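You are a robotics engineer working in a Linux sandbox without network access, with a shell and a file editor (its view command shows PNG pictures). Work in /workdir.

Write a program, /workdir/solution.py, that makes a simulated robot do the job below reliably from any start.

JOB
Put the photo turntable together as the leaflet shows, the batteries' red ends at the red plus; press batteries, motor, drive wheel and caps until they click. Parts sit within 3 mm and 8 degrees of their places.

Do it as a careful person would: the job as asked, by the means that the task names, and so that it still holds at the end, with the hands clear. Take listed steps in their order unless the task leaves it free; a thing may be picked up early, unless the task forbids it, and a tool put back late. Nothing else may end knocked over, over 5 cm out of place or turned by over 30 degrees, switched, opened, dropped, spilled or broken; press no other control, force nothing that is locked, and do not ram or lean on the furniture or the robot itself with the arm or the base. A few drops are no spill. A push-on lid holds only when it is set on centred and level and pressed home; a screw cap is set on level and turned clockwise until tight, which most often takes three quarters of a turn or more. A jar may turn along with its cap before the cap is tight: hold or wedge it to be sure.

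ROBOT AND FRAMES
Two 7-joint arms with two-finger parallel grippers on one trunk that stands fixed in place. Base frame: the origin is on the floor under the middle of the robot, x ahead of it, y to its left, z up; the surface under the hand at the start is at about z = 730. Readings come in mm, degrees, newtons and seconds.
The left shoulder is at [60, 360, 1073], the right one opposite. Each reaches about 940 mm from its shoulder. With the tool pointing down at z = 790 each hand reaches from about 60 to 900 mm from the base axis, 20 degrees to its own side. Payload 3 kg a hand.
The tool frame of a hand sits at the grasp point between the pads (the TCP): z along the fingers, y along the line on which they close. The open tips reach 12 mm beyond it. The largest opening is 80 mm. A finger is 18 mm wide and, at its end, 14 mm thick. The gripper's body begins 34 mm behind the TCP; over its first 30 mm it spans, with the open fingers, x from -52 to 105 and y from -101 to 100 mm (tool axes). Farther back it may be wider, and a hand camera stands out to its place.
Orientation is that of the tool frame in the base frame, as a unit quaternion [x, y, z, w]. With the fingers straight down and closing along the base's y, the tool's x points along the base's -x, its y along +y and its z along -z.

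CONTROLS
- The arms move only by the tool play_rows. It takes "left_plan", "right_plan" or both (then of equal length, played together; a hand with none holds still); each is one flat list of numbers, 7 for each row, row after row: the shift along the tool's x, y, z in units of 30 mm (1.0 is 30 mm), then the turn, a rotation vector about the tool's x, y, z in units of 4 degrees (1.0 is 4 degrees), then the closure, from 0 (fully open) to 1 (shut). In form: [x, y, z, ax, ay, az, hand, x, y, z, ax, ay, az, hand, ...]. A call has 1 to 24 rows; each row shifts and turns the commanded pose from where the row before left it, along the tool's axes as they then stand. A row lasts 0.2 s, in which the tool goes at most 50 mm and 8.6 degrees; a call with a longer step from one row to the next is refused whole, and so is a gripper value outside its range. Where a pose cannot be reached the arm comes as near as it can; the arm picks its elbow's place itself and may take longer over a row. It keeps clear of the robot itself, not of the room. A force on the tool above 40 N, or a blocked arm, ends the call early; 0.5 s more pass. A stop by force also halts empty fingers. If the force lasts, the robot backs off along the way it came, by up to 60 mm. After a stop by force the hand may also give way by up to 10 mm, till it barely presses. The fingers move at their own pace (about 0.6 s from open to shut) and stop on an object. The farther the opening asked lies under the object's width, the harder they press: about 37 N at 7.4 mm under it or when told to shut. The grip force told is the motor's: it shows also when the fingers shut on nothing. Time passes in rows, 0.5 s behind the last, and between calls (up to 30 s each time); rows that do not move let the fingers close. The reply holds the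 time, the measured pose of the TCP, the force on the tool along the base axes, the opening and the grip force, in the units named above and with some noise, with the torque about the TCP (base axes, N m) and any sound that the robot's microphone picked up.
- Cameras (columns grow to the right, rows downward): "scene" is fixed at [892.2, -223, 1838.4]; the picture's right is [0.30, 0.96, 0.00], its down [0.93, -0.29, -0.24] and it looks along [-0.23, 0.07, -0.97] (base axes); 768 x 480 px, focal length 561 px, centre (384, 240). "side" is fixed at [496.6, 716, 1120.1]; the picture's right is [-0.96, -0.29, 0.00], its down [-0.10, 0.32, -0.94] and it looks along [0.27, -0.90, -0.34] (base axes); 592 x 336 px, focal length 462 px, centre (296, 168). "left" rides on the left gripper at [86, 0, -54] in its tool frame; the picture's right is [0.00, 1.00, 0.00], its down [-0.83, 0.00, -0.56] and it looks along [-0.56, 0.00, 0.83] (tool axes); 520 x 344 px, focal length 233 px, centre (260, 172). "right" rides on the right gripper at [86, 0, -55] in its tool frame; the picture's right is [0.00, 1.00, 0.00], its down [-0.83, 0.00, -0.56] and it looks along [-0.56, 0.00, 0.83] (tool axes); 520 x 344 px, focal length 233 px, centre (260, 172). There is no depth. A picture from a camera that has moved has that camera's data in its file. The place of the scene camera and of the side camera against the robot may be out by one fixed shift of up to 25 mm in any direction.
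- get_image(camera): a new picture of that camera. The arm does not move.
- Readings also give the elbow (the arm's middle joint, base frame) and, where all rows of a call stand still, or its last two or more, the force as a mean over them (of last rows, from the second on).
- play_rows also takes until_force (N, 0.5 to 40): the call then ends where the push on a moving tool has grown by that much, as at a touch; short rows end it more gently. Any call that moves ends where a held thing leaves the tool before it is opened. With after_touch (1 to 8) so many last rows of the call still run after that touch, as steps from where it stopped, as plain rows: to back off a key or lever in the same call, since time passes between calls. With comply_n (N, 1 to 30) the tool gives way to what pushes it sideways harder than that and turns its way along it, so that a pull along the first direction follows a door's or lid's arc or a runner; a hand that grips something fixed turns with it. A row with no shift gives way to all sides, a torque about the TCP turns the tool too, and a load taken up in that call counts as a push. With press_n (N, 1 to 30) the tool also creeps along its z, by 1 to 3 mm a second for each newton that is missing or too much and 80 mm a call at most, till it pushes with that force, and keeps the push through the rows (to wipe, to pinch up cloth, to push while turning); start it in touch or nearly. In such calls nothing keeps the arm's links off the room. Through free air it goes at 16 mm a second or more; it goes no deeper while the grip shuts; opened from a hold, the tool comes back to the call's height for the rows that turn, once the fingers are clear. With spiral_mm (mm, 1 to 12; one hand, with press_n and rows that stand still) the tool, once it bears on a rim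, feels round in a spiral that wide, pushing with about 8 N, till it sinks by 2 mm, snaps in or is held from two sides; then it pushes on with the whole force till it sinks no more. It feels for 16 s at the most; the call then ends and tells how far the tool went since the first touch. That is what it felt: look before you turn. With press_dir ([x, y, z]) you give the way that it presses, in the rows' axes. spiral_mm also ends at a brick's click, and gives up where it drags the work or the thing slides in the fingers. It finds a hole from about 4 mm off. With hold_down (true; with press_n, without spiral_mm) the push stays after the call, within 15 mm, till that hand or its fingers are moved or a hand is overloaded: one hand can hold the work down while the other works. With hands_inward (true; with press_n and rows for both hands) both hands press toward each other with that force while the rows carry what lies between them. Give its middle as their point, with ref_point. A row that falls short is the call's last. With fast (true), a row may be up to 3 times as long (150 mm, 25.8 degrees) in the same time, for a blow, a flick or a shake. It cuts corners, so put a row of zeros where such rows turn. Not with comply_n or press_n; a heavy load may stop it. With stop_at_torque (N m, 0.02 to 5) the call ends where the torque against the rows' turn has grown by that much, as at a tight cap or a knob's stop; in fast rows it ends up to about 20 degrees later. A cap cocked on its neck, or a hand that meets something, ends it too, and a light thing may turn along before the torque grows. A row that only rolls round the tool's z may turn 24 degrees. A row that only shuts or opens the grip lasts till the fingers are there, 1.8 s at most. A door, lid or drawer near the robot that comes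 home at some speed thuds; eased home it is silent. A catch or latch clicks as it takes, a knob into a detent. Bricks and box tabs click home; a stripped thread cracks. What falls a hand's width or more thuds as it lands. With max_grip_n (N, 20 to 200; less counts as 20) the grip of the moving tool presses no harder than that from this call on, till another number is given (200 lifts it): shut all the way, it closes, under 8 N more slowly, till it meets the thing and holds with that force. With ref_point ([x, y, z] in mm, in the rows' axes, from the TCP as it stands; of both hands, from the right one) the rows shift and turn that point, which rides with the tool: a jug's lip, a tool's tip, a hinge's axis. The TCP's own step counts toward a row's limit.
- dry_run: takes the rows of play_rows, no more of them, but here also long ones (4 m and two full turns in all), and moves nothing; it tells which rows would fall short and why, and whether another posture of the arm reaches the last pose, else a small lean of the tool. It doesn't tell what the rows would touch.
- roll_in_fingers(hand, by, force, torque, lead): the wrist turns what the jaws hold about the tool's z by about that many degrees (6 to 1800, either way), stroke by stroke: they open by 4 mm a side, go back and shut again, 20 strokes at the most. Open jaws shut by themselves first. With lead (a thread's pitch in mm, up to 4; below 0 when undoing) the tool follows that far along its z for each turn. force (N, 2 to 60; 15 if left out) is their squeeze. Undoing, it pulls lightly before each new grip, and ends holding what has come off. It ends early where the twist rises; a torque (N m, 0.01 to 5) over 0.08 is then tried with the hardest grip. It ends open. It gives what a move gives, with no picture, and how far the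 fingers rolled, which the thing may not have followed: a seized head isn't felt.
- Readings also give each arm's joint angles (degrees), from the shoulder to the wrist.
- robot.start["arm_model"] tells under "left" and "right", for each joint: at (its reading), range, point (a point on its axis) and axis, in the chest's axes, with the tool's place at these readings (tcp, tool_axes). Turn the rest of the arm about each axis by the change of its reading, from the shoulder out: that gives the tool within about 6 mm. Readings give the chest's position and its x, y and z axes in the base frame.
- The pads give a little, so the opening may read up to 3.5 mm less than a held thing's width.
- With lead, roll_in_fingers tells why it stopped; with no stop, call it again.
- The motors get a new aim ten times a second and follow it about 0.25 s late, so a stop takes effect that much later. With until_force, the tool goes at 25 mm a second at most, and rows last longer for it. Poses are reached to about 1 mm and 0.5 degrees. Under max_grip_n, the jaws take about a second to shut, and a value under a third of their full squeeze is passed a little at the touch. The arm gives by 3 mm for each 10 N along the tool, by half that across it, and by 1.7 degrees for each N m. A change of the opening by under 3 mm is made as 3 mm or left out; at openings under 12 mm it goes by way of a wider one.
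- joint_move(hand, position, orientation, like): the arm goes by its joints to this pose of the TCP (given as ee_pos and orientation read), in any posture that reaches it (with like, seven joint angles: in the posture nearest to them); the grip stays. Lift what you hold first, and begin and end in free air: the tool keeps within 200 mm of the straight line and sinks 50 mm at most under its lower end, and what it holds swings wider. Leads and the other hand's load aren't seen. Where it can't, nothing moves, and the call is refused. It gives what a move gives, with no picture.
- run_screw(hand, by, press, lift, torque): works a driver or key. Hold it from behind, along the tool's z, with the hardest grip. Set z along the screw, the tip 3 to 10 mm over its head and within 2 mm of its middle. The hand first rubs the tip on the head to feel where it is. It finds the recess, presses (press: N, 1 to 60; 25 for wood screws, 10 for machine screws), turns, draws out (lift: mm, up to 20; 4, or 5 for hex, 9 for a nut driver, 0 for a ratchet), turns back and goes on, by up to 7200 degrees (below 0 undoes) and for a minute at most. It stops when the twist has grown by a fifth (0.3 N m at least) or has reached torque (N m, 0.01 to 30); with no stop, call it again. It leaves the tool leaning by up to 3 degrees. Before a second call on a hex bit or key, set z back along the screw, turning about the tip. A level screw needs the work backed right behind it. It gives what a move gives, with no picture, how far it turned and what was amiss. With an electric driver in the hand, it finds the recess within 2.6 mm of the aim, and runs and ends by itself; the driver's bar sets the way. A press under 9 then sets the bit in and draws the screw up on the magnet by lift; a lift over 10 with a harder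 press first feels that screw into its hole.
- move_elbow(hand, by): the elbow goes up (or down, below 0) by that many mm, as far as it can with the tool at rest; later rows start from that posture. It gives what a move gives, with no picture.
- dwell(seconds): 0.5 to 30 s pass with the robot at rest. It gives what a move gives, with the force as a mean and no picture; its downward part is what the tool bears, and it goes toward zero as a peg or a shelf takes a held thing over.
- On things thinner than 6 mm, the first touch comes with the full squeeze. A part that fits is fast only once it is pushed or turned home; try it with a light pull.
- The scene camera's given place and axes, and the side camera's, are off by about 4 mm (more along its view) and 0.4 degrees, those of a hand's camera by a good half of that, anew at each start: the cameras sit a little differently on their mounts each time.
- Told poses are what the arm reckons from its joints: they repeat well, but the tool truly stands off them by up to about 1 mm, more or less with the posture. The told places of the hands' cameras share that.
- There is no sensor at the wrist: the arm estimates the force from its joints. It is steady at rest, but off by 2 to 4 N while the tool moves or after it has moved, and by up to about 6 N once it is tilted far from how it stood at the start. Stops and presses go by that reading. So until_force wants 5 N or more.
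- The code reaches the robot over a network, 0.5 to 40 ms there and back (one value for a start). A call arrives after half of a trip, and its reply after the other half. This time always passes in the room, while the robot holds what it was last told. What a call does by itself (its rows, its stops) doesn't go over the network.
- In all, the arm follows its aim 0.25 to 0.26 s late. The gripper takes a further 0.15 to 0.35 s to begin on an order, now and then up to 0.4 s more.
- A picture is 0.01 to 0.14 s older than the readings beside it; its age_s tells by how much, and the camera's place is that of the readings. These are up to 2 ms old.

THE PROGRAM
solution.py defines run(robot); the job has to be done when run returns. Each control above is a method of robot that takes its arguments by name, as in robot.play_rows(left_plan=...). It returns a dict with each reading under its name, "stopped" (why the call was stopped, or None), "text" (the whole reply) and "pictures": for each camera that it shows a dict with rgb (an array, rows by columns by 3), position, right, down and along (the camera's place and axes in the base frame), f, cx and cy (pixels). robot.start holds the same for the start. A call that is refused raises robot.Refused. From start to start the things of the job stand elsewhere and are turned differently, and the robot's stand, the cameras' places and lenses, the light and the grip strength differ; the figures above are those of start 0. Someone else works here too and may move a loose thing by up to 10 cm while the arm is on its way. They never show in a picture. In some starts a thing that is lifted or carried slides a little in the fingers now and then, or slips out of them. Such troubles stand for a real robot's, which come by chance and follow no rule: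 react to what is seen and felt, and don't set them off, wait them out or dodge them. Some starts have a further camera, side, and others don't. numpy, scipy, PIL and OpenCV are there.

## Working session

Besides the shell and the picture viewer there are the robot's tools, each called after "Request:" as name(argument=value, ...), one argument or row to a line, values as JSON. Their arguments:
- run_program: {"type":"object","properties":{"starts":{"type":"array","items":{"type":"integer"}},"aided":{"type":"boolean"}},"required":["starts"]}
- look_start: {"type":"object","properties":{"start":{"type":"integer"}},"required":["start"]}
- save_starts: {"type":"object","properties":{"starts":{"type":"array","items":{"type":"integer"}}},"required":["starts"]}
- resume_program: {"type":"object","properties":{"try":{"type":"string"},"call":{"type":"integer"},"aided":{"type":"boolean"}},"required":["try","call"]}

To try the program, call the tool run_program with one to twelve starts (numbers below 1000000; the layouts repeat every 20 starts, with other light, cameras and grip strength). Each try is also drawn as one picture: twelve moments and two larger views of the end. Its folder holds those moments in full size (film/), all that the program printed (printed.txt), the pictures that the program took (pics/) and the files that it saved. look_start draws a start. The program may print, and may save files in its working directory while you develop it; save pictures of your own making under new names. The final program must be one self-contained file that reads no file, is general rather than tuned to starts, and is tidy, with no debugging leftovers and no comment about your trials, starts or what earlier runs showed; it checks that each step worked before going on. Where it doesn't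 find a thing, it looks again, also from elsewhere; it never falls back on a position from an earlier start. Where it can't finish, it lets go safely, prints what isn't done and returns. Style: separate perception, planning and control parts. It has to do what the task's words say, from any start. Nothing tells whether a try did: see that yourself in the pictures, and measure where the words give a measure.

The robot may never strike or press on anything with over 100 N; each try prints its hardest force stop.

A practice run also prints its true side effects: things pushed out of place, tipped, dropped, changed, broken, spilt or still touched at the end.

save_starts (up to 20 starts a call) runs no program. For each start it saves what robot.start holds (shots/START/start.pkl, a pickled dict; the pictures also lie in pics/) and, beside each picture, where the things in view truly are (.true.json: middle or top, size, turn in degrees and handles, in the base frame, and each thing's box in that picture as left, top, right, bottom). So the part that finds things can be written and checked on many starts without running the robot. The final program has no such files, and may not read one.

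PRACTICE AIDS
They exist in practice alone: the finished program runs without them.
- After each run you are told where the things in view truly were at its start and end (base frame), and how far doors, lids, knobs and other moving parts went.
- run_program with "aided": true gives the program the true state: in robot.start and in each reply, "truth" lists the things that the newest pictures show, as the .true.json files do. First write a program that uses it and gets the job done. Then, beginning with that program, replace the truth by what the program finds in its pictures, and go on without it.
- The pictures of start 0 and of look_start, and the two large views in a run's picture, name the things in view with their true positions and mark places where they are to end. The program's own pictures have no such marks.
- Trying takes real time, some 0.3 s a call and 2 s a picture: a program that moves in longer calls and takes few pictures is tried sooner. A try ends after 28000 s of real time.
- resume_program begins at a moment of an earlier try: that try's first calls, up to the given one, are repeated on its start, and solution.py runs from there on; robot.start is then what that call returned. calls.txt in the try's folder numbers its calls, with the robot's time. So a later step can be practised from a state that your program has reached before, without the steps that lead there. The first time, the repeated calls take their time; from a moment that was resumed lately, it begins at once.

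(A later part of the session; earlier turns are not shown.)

View /workdir/pics/e1.png

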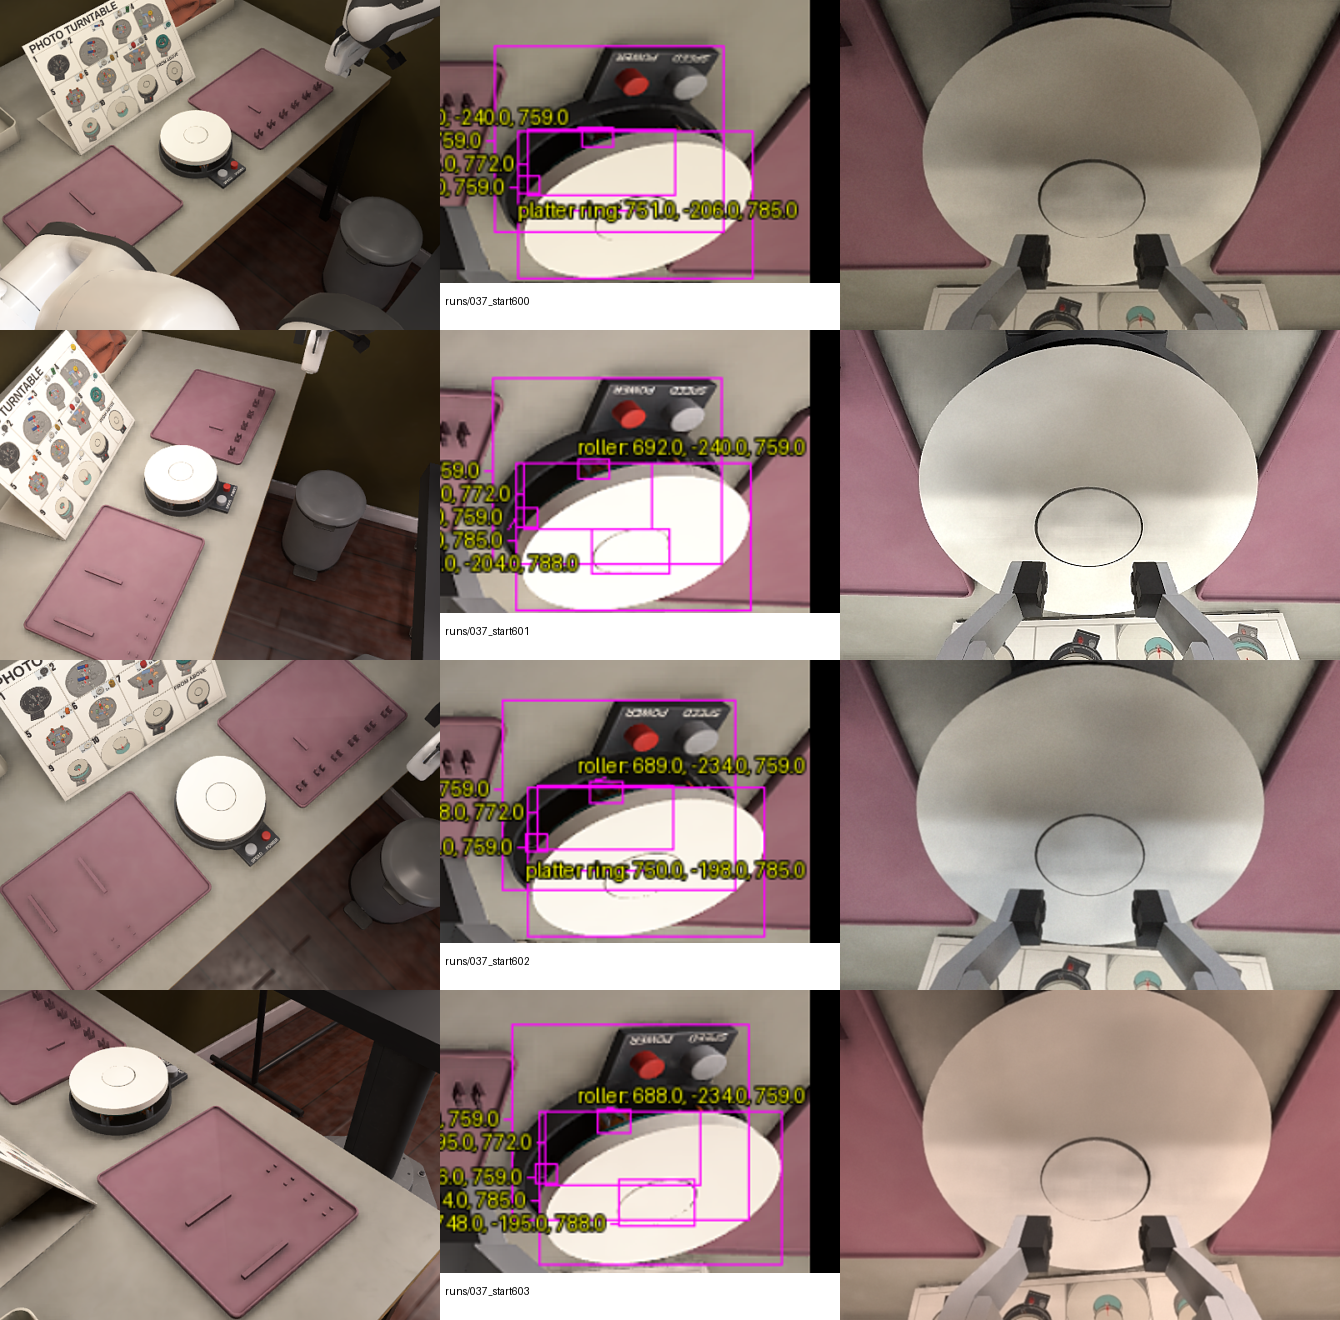

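View /workdir/pics/e2.png

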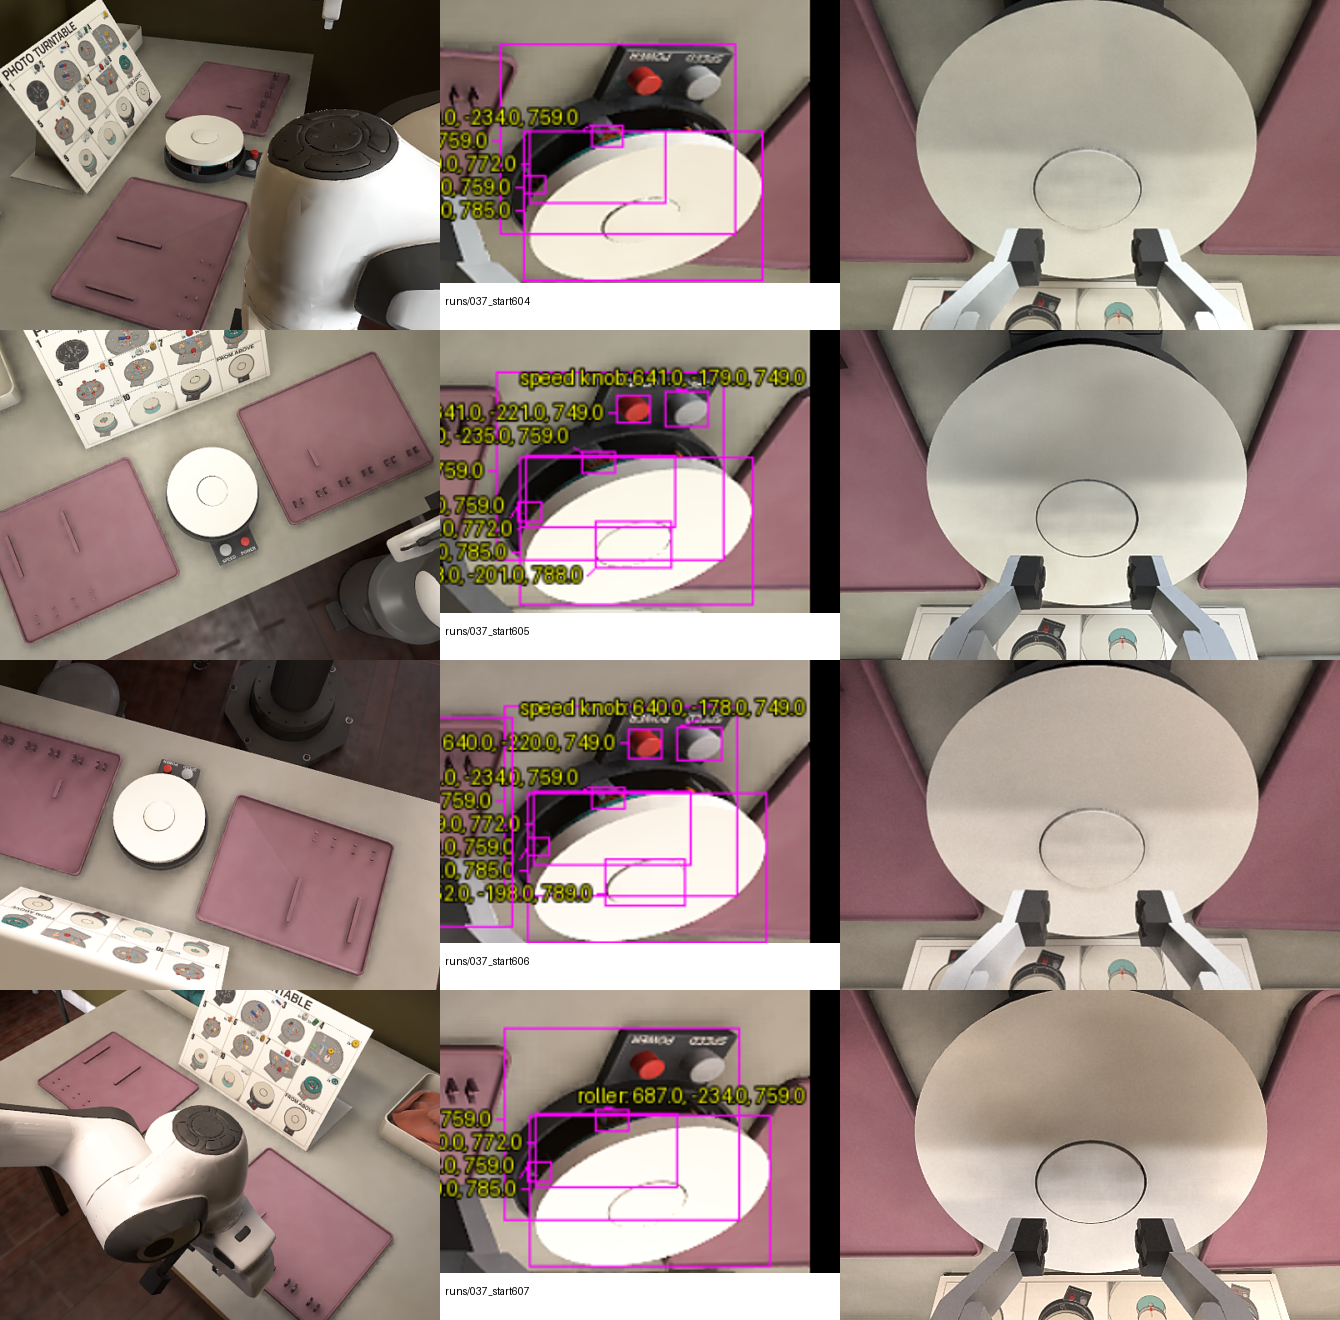

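View /workdir/pics/e3.png

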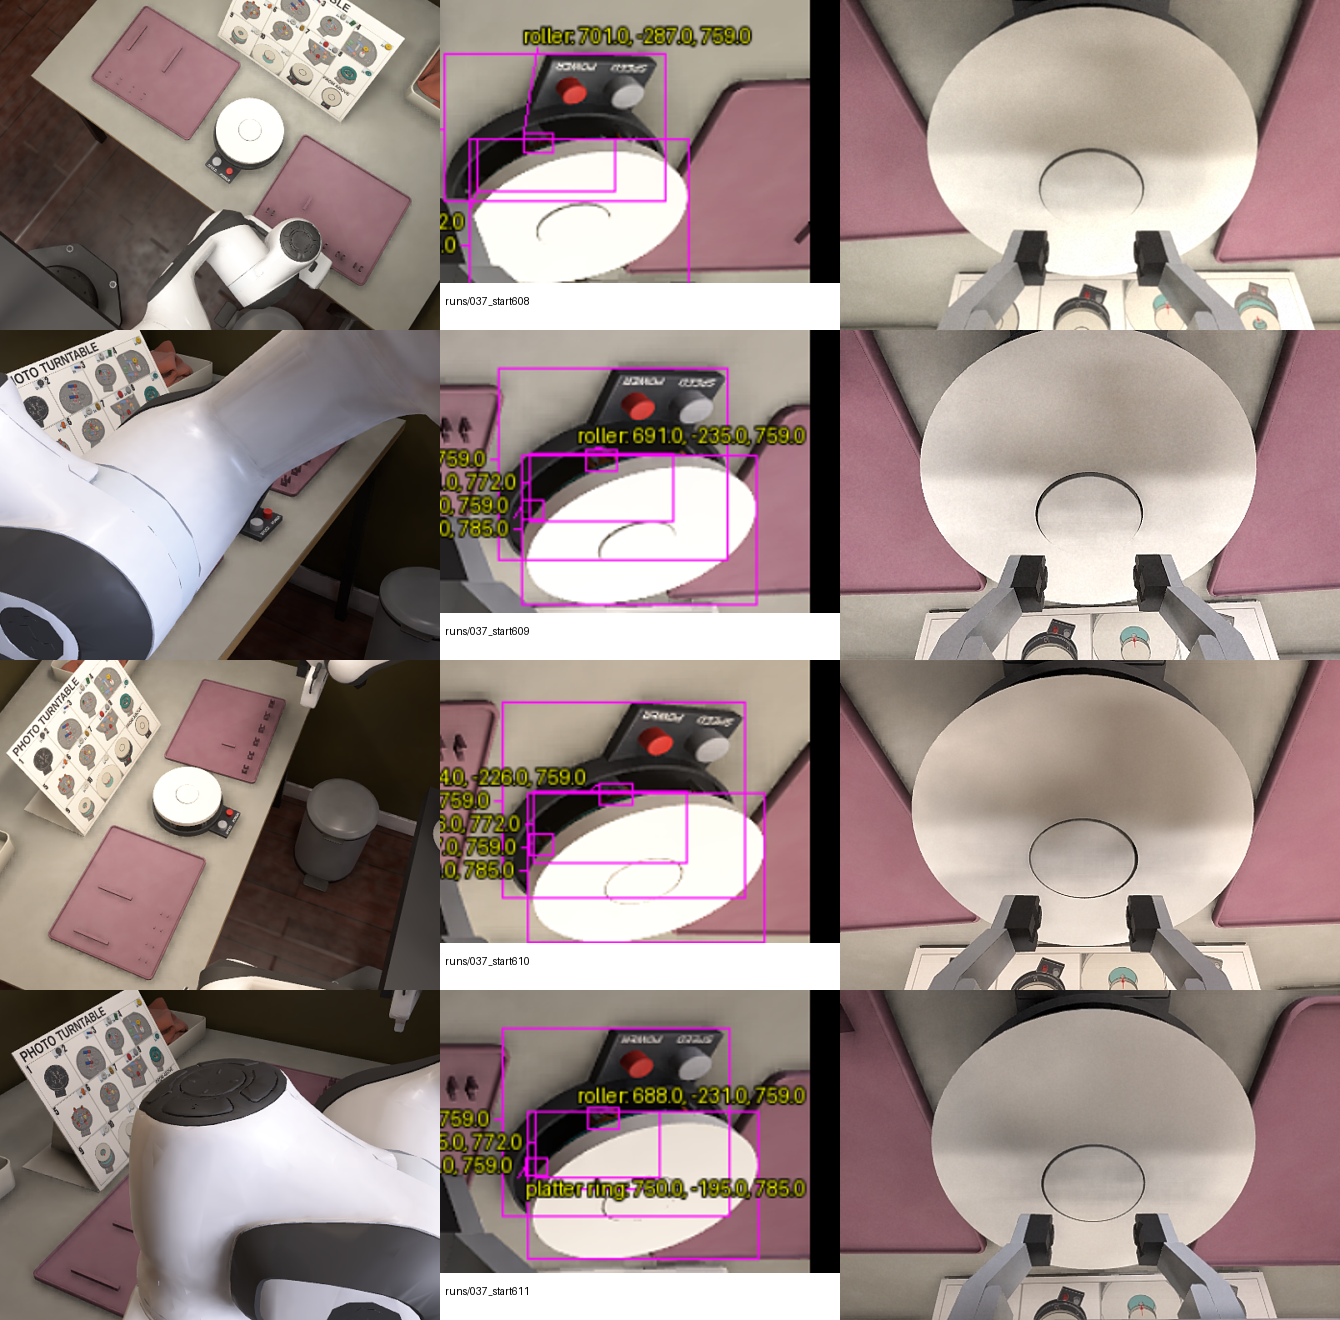

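View /workdir/pics/e4.png

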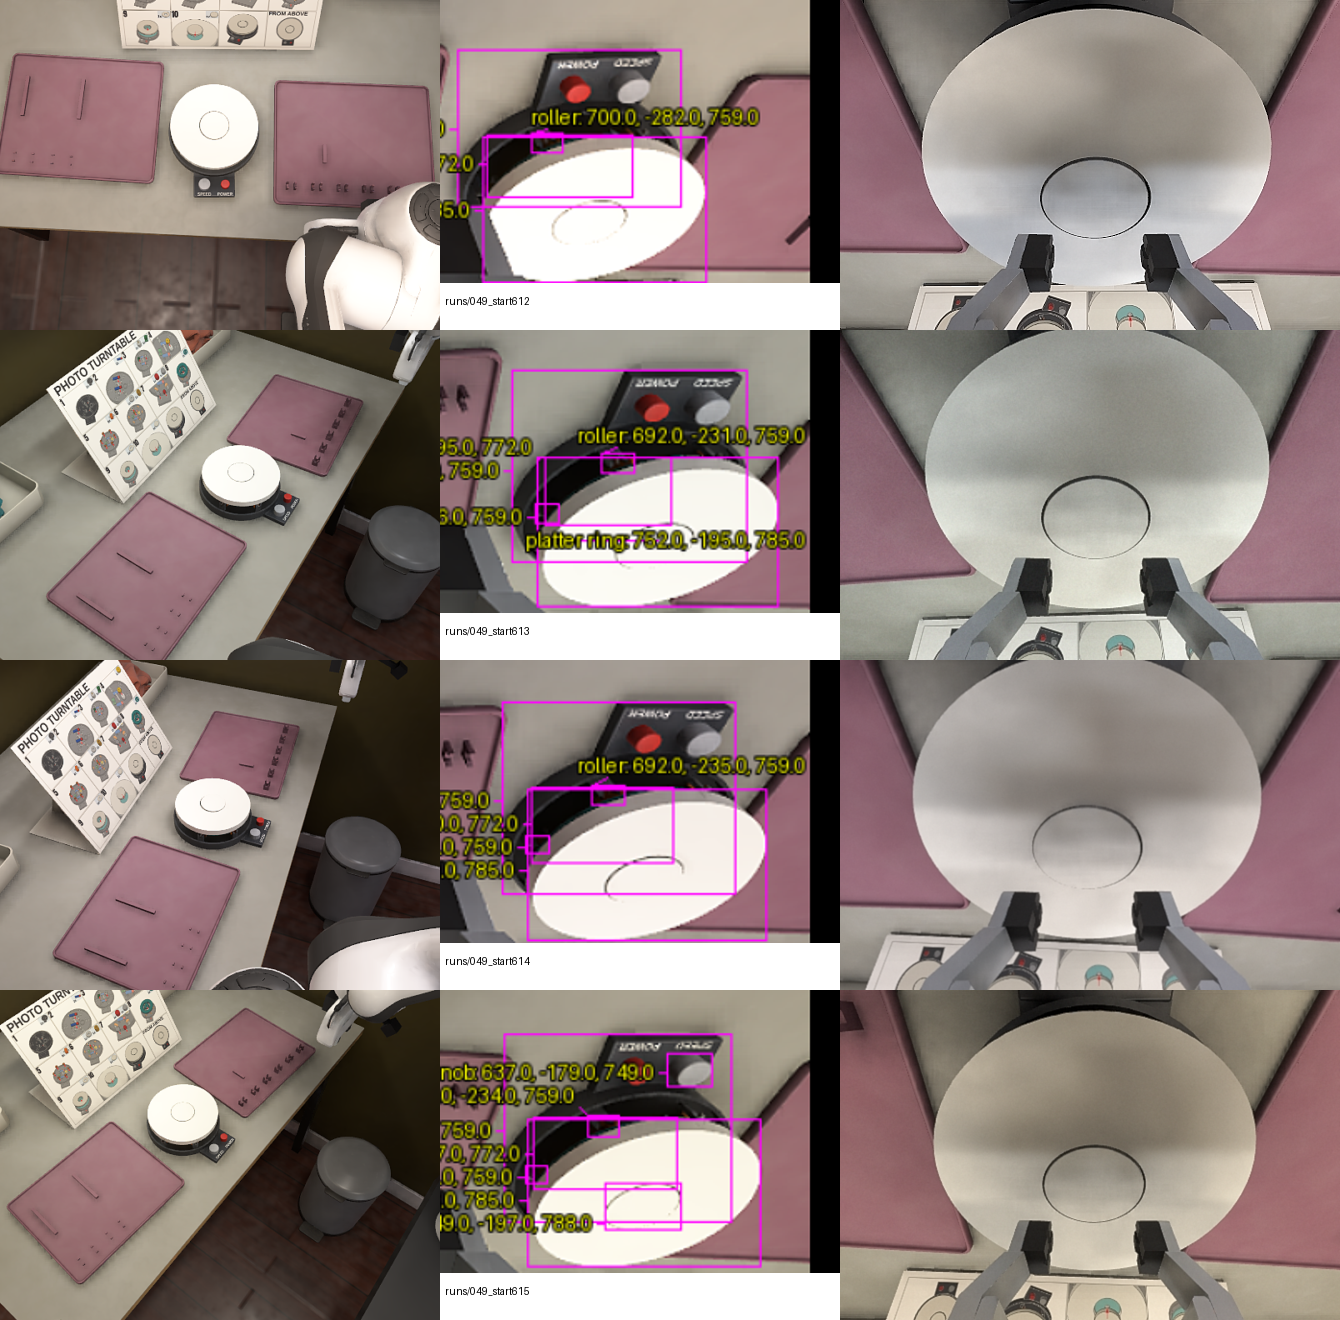

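View /workdir/pics/e5.png

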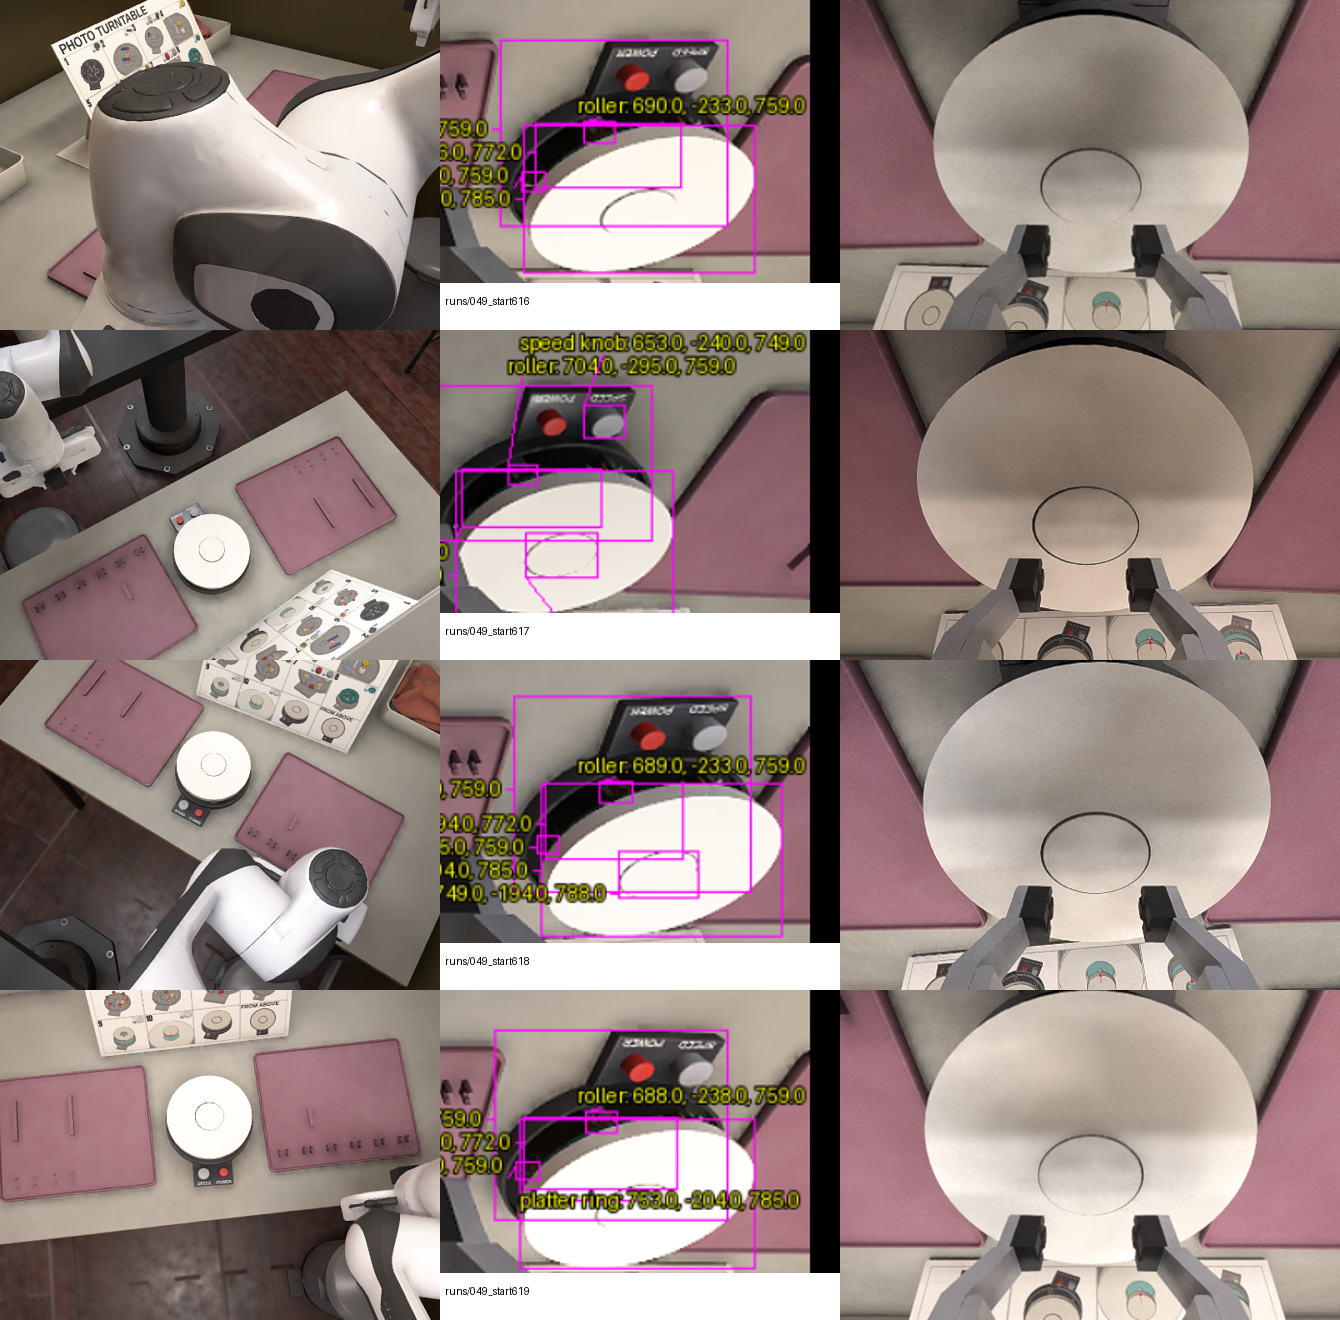

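View /workdir/pics/e6.png

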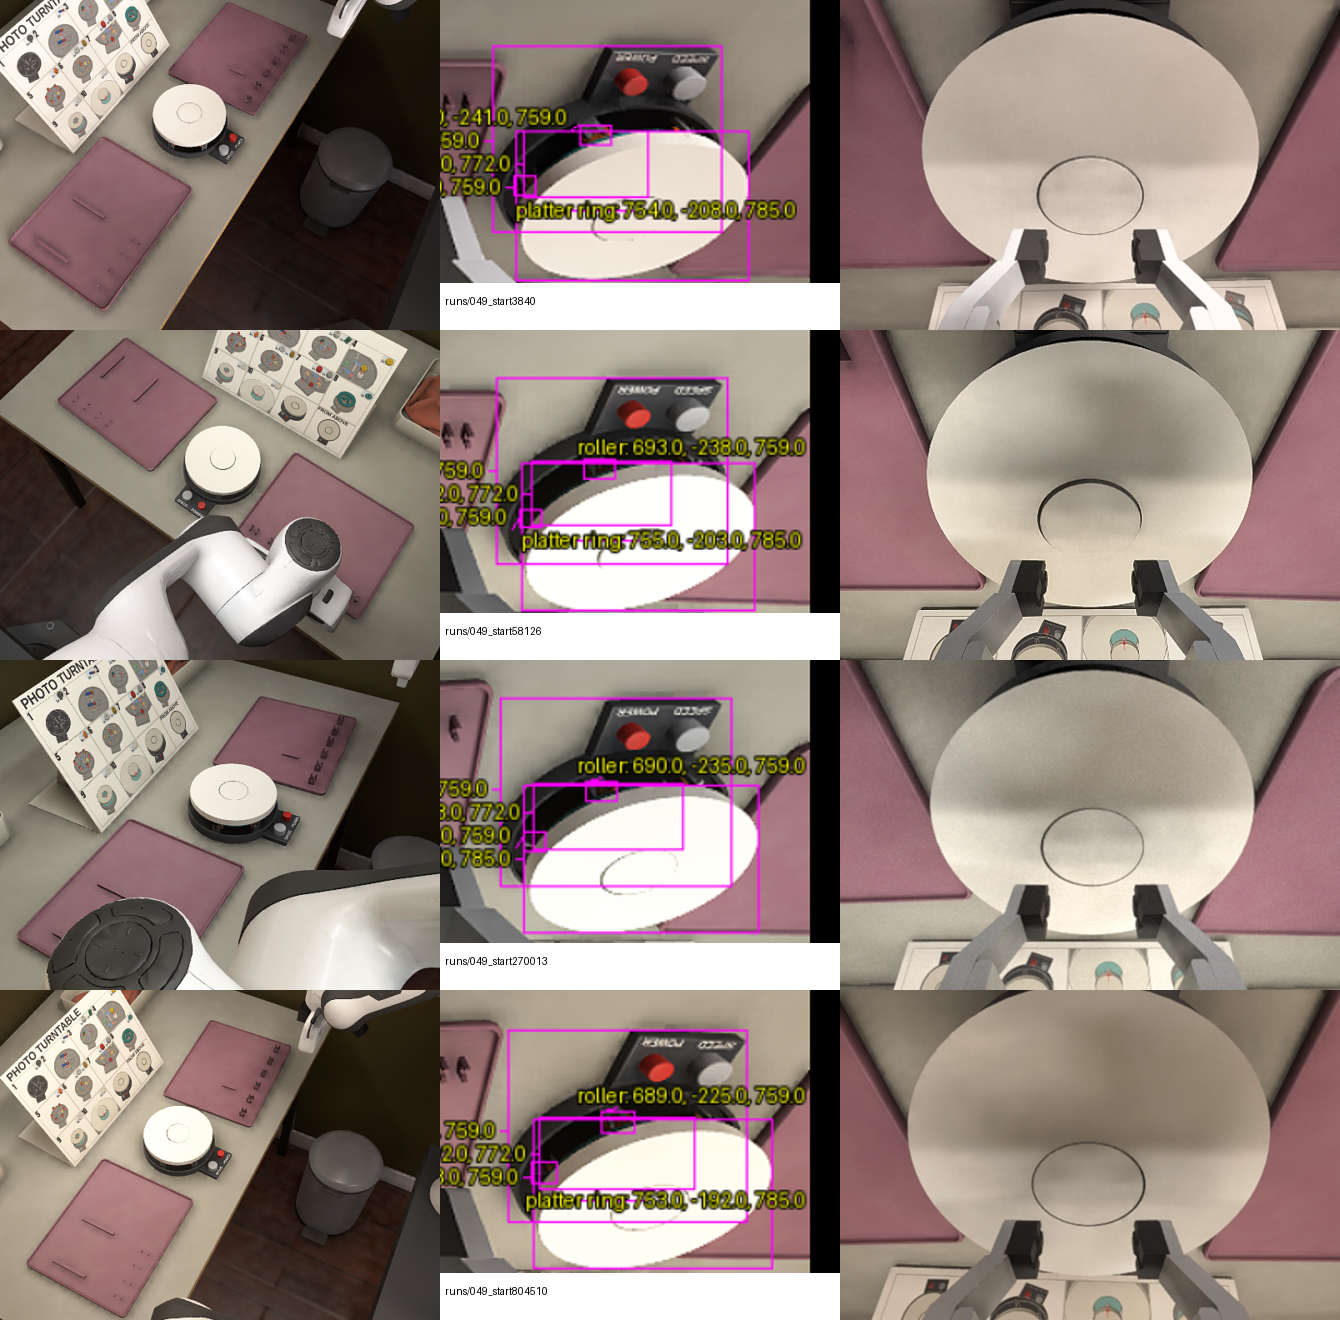

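```bash
cd /workdir && python3 -m py_compile solution.py && wc -l solution.py && grep -nE "^(import|from) " solution.py; grep -nE "open\(|pickle|truth|imwrite|\.save\(|np\.load|json" solution.py; echo ---; for d in runs/037_start* runs/049_start*; do echo "$d: $(head -n -1 $d/printed.txt | tr '\n' '|')"; done
```

```text
1997 solution.py
6:import copy
7:import math
8:from collections import Counter
9:from dataclasses import dataclass, replace
10:from functools import cached_property
11:from itertools import chain, islice, product
13:import cv2
14:import numpy as np
15:from scipy.spatial.distance import cdist
16:from scipy.spatial.transform import Rotation
---
runs/037_start600: Trying again, as the battery has slid in the fingers|Trying again, as the platter ring slipped out of the fingers|
runs/037_start601: Trying again, as the carrier wheel is not where it was|
runs/037_start602: 
runs/037_start603: 
runs/037_start604: 
runs/037_start605: Trying again, as the battery is not where it was|
runs/037_start606: 
runs/037_start607: Trying again, as the motor is not where it was|
runs/037_start608: Trying again, as the roller is not where it was|
runs/037_start609: 
runs/037_start610: Trying again, as the motor is not where it was|
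runs/037_start611: Trying again, as the motor is not where it was|
runs/049_start270013: 
runs/049_start3840: Trying again, as the brass bush is not where it was|
runs/049_start58126: 
runs/049_start612: Trying again, as the battery slipped out of the fingers|Trying again, as the battery slipped out of the fingers|Trying again, as the battery may have settled anyhow|Trying again, as the battery is not where it was|
runs/049_start613: 
runs/049_start614: 
runs/049_start615: Trying again, as the roller is not where it was|
runs/049_start616: 
runs/049_start617: Trying again, as the motor is not where it was|Trying again, as the roller is not where it was|Trying again, as the roller is not where it was|
runs/049_start618: Trying again, as the battery slipped out of the fingers|Trying again, as the roller is not where it was|Trying again, as the brass bush slipped out of the fingers|Trying again, as the carrier wheel has slid in the fingers|Trying again, as the carrier wheel slipped out of the fingers|Trying again, as the carrier wheel is not where it was|
runs/049_start619: Trying again, as the roller is not where it was|
runs/049_start804510: 
```

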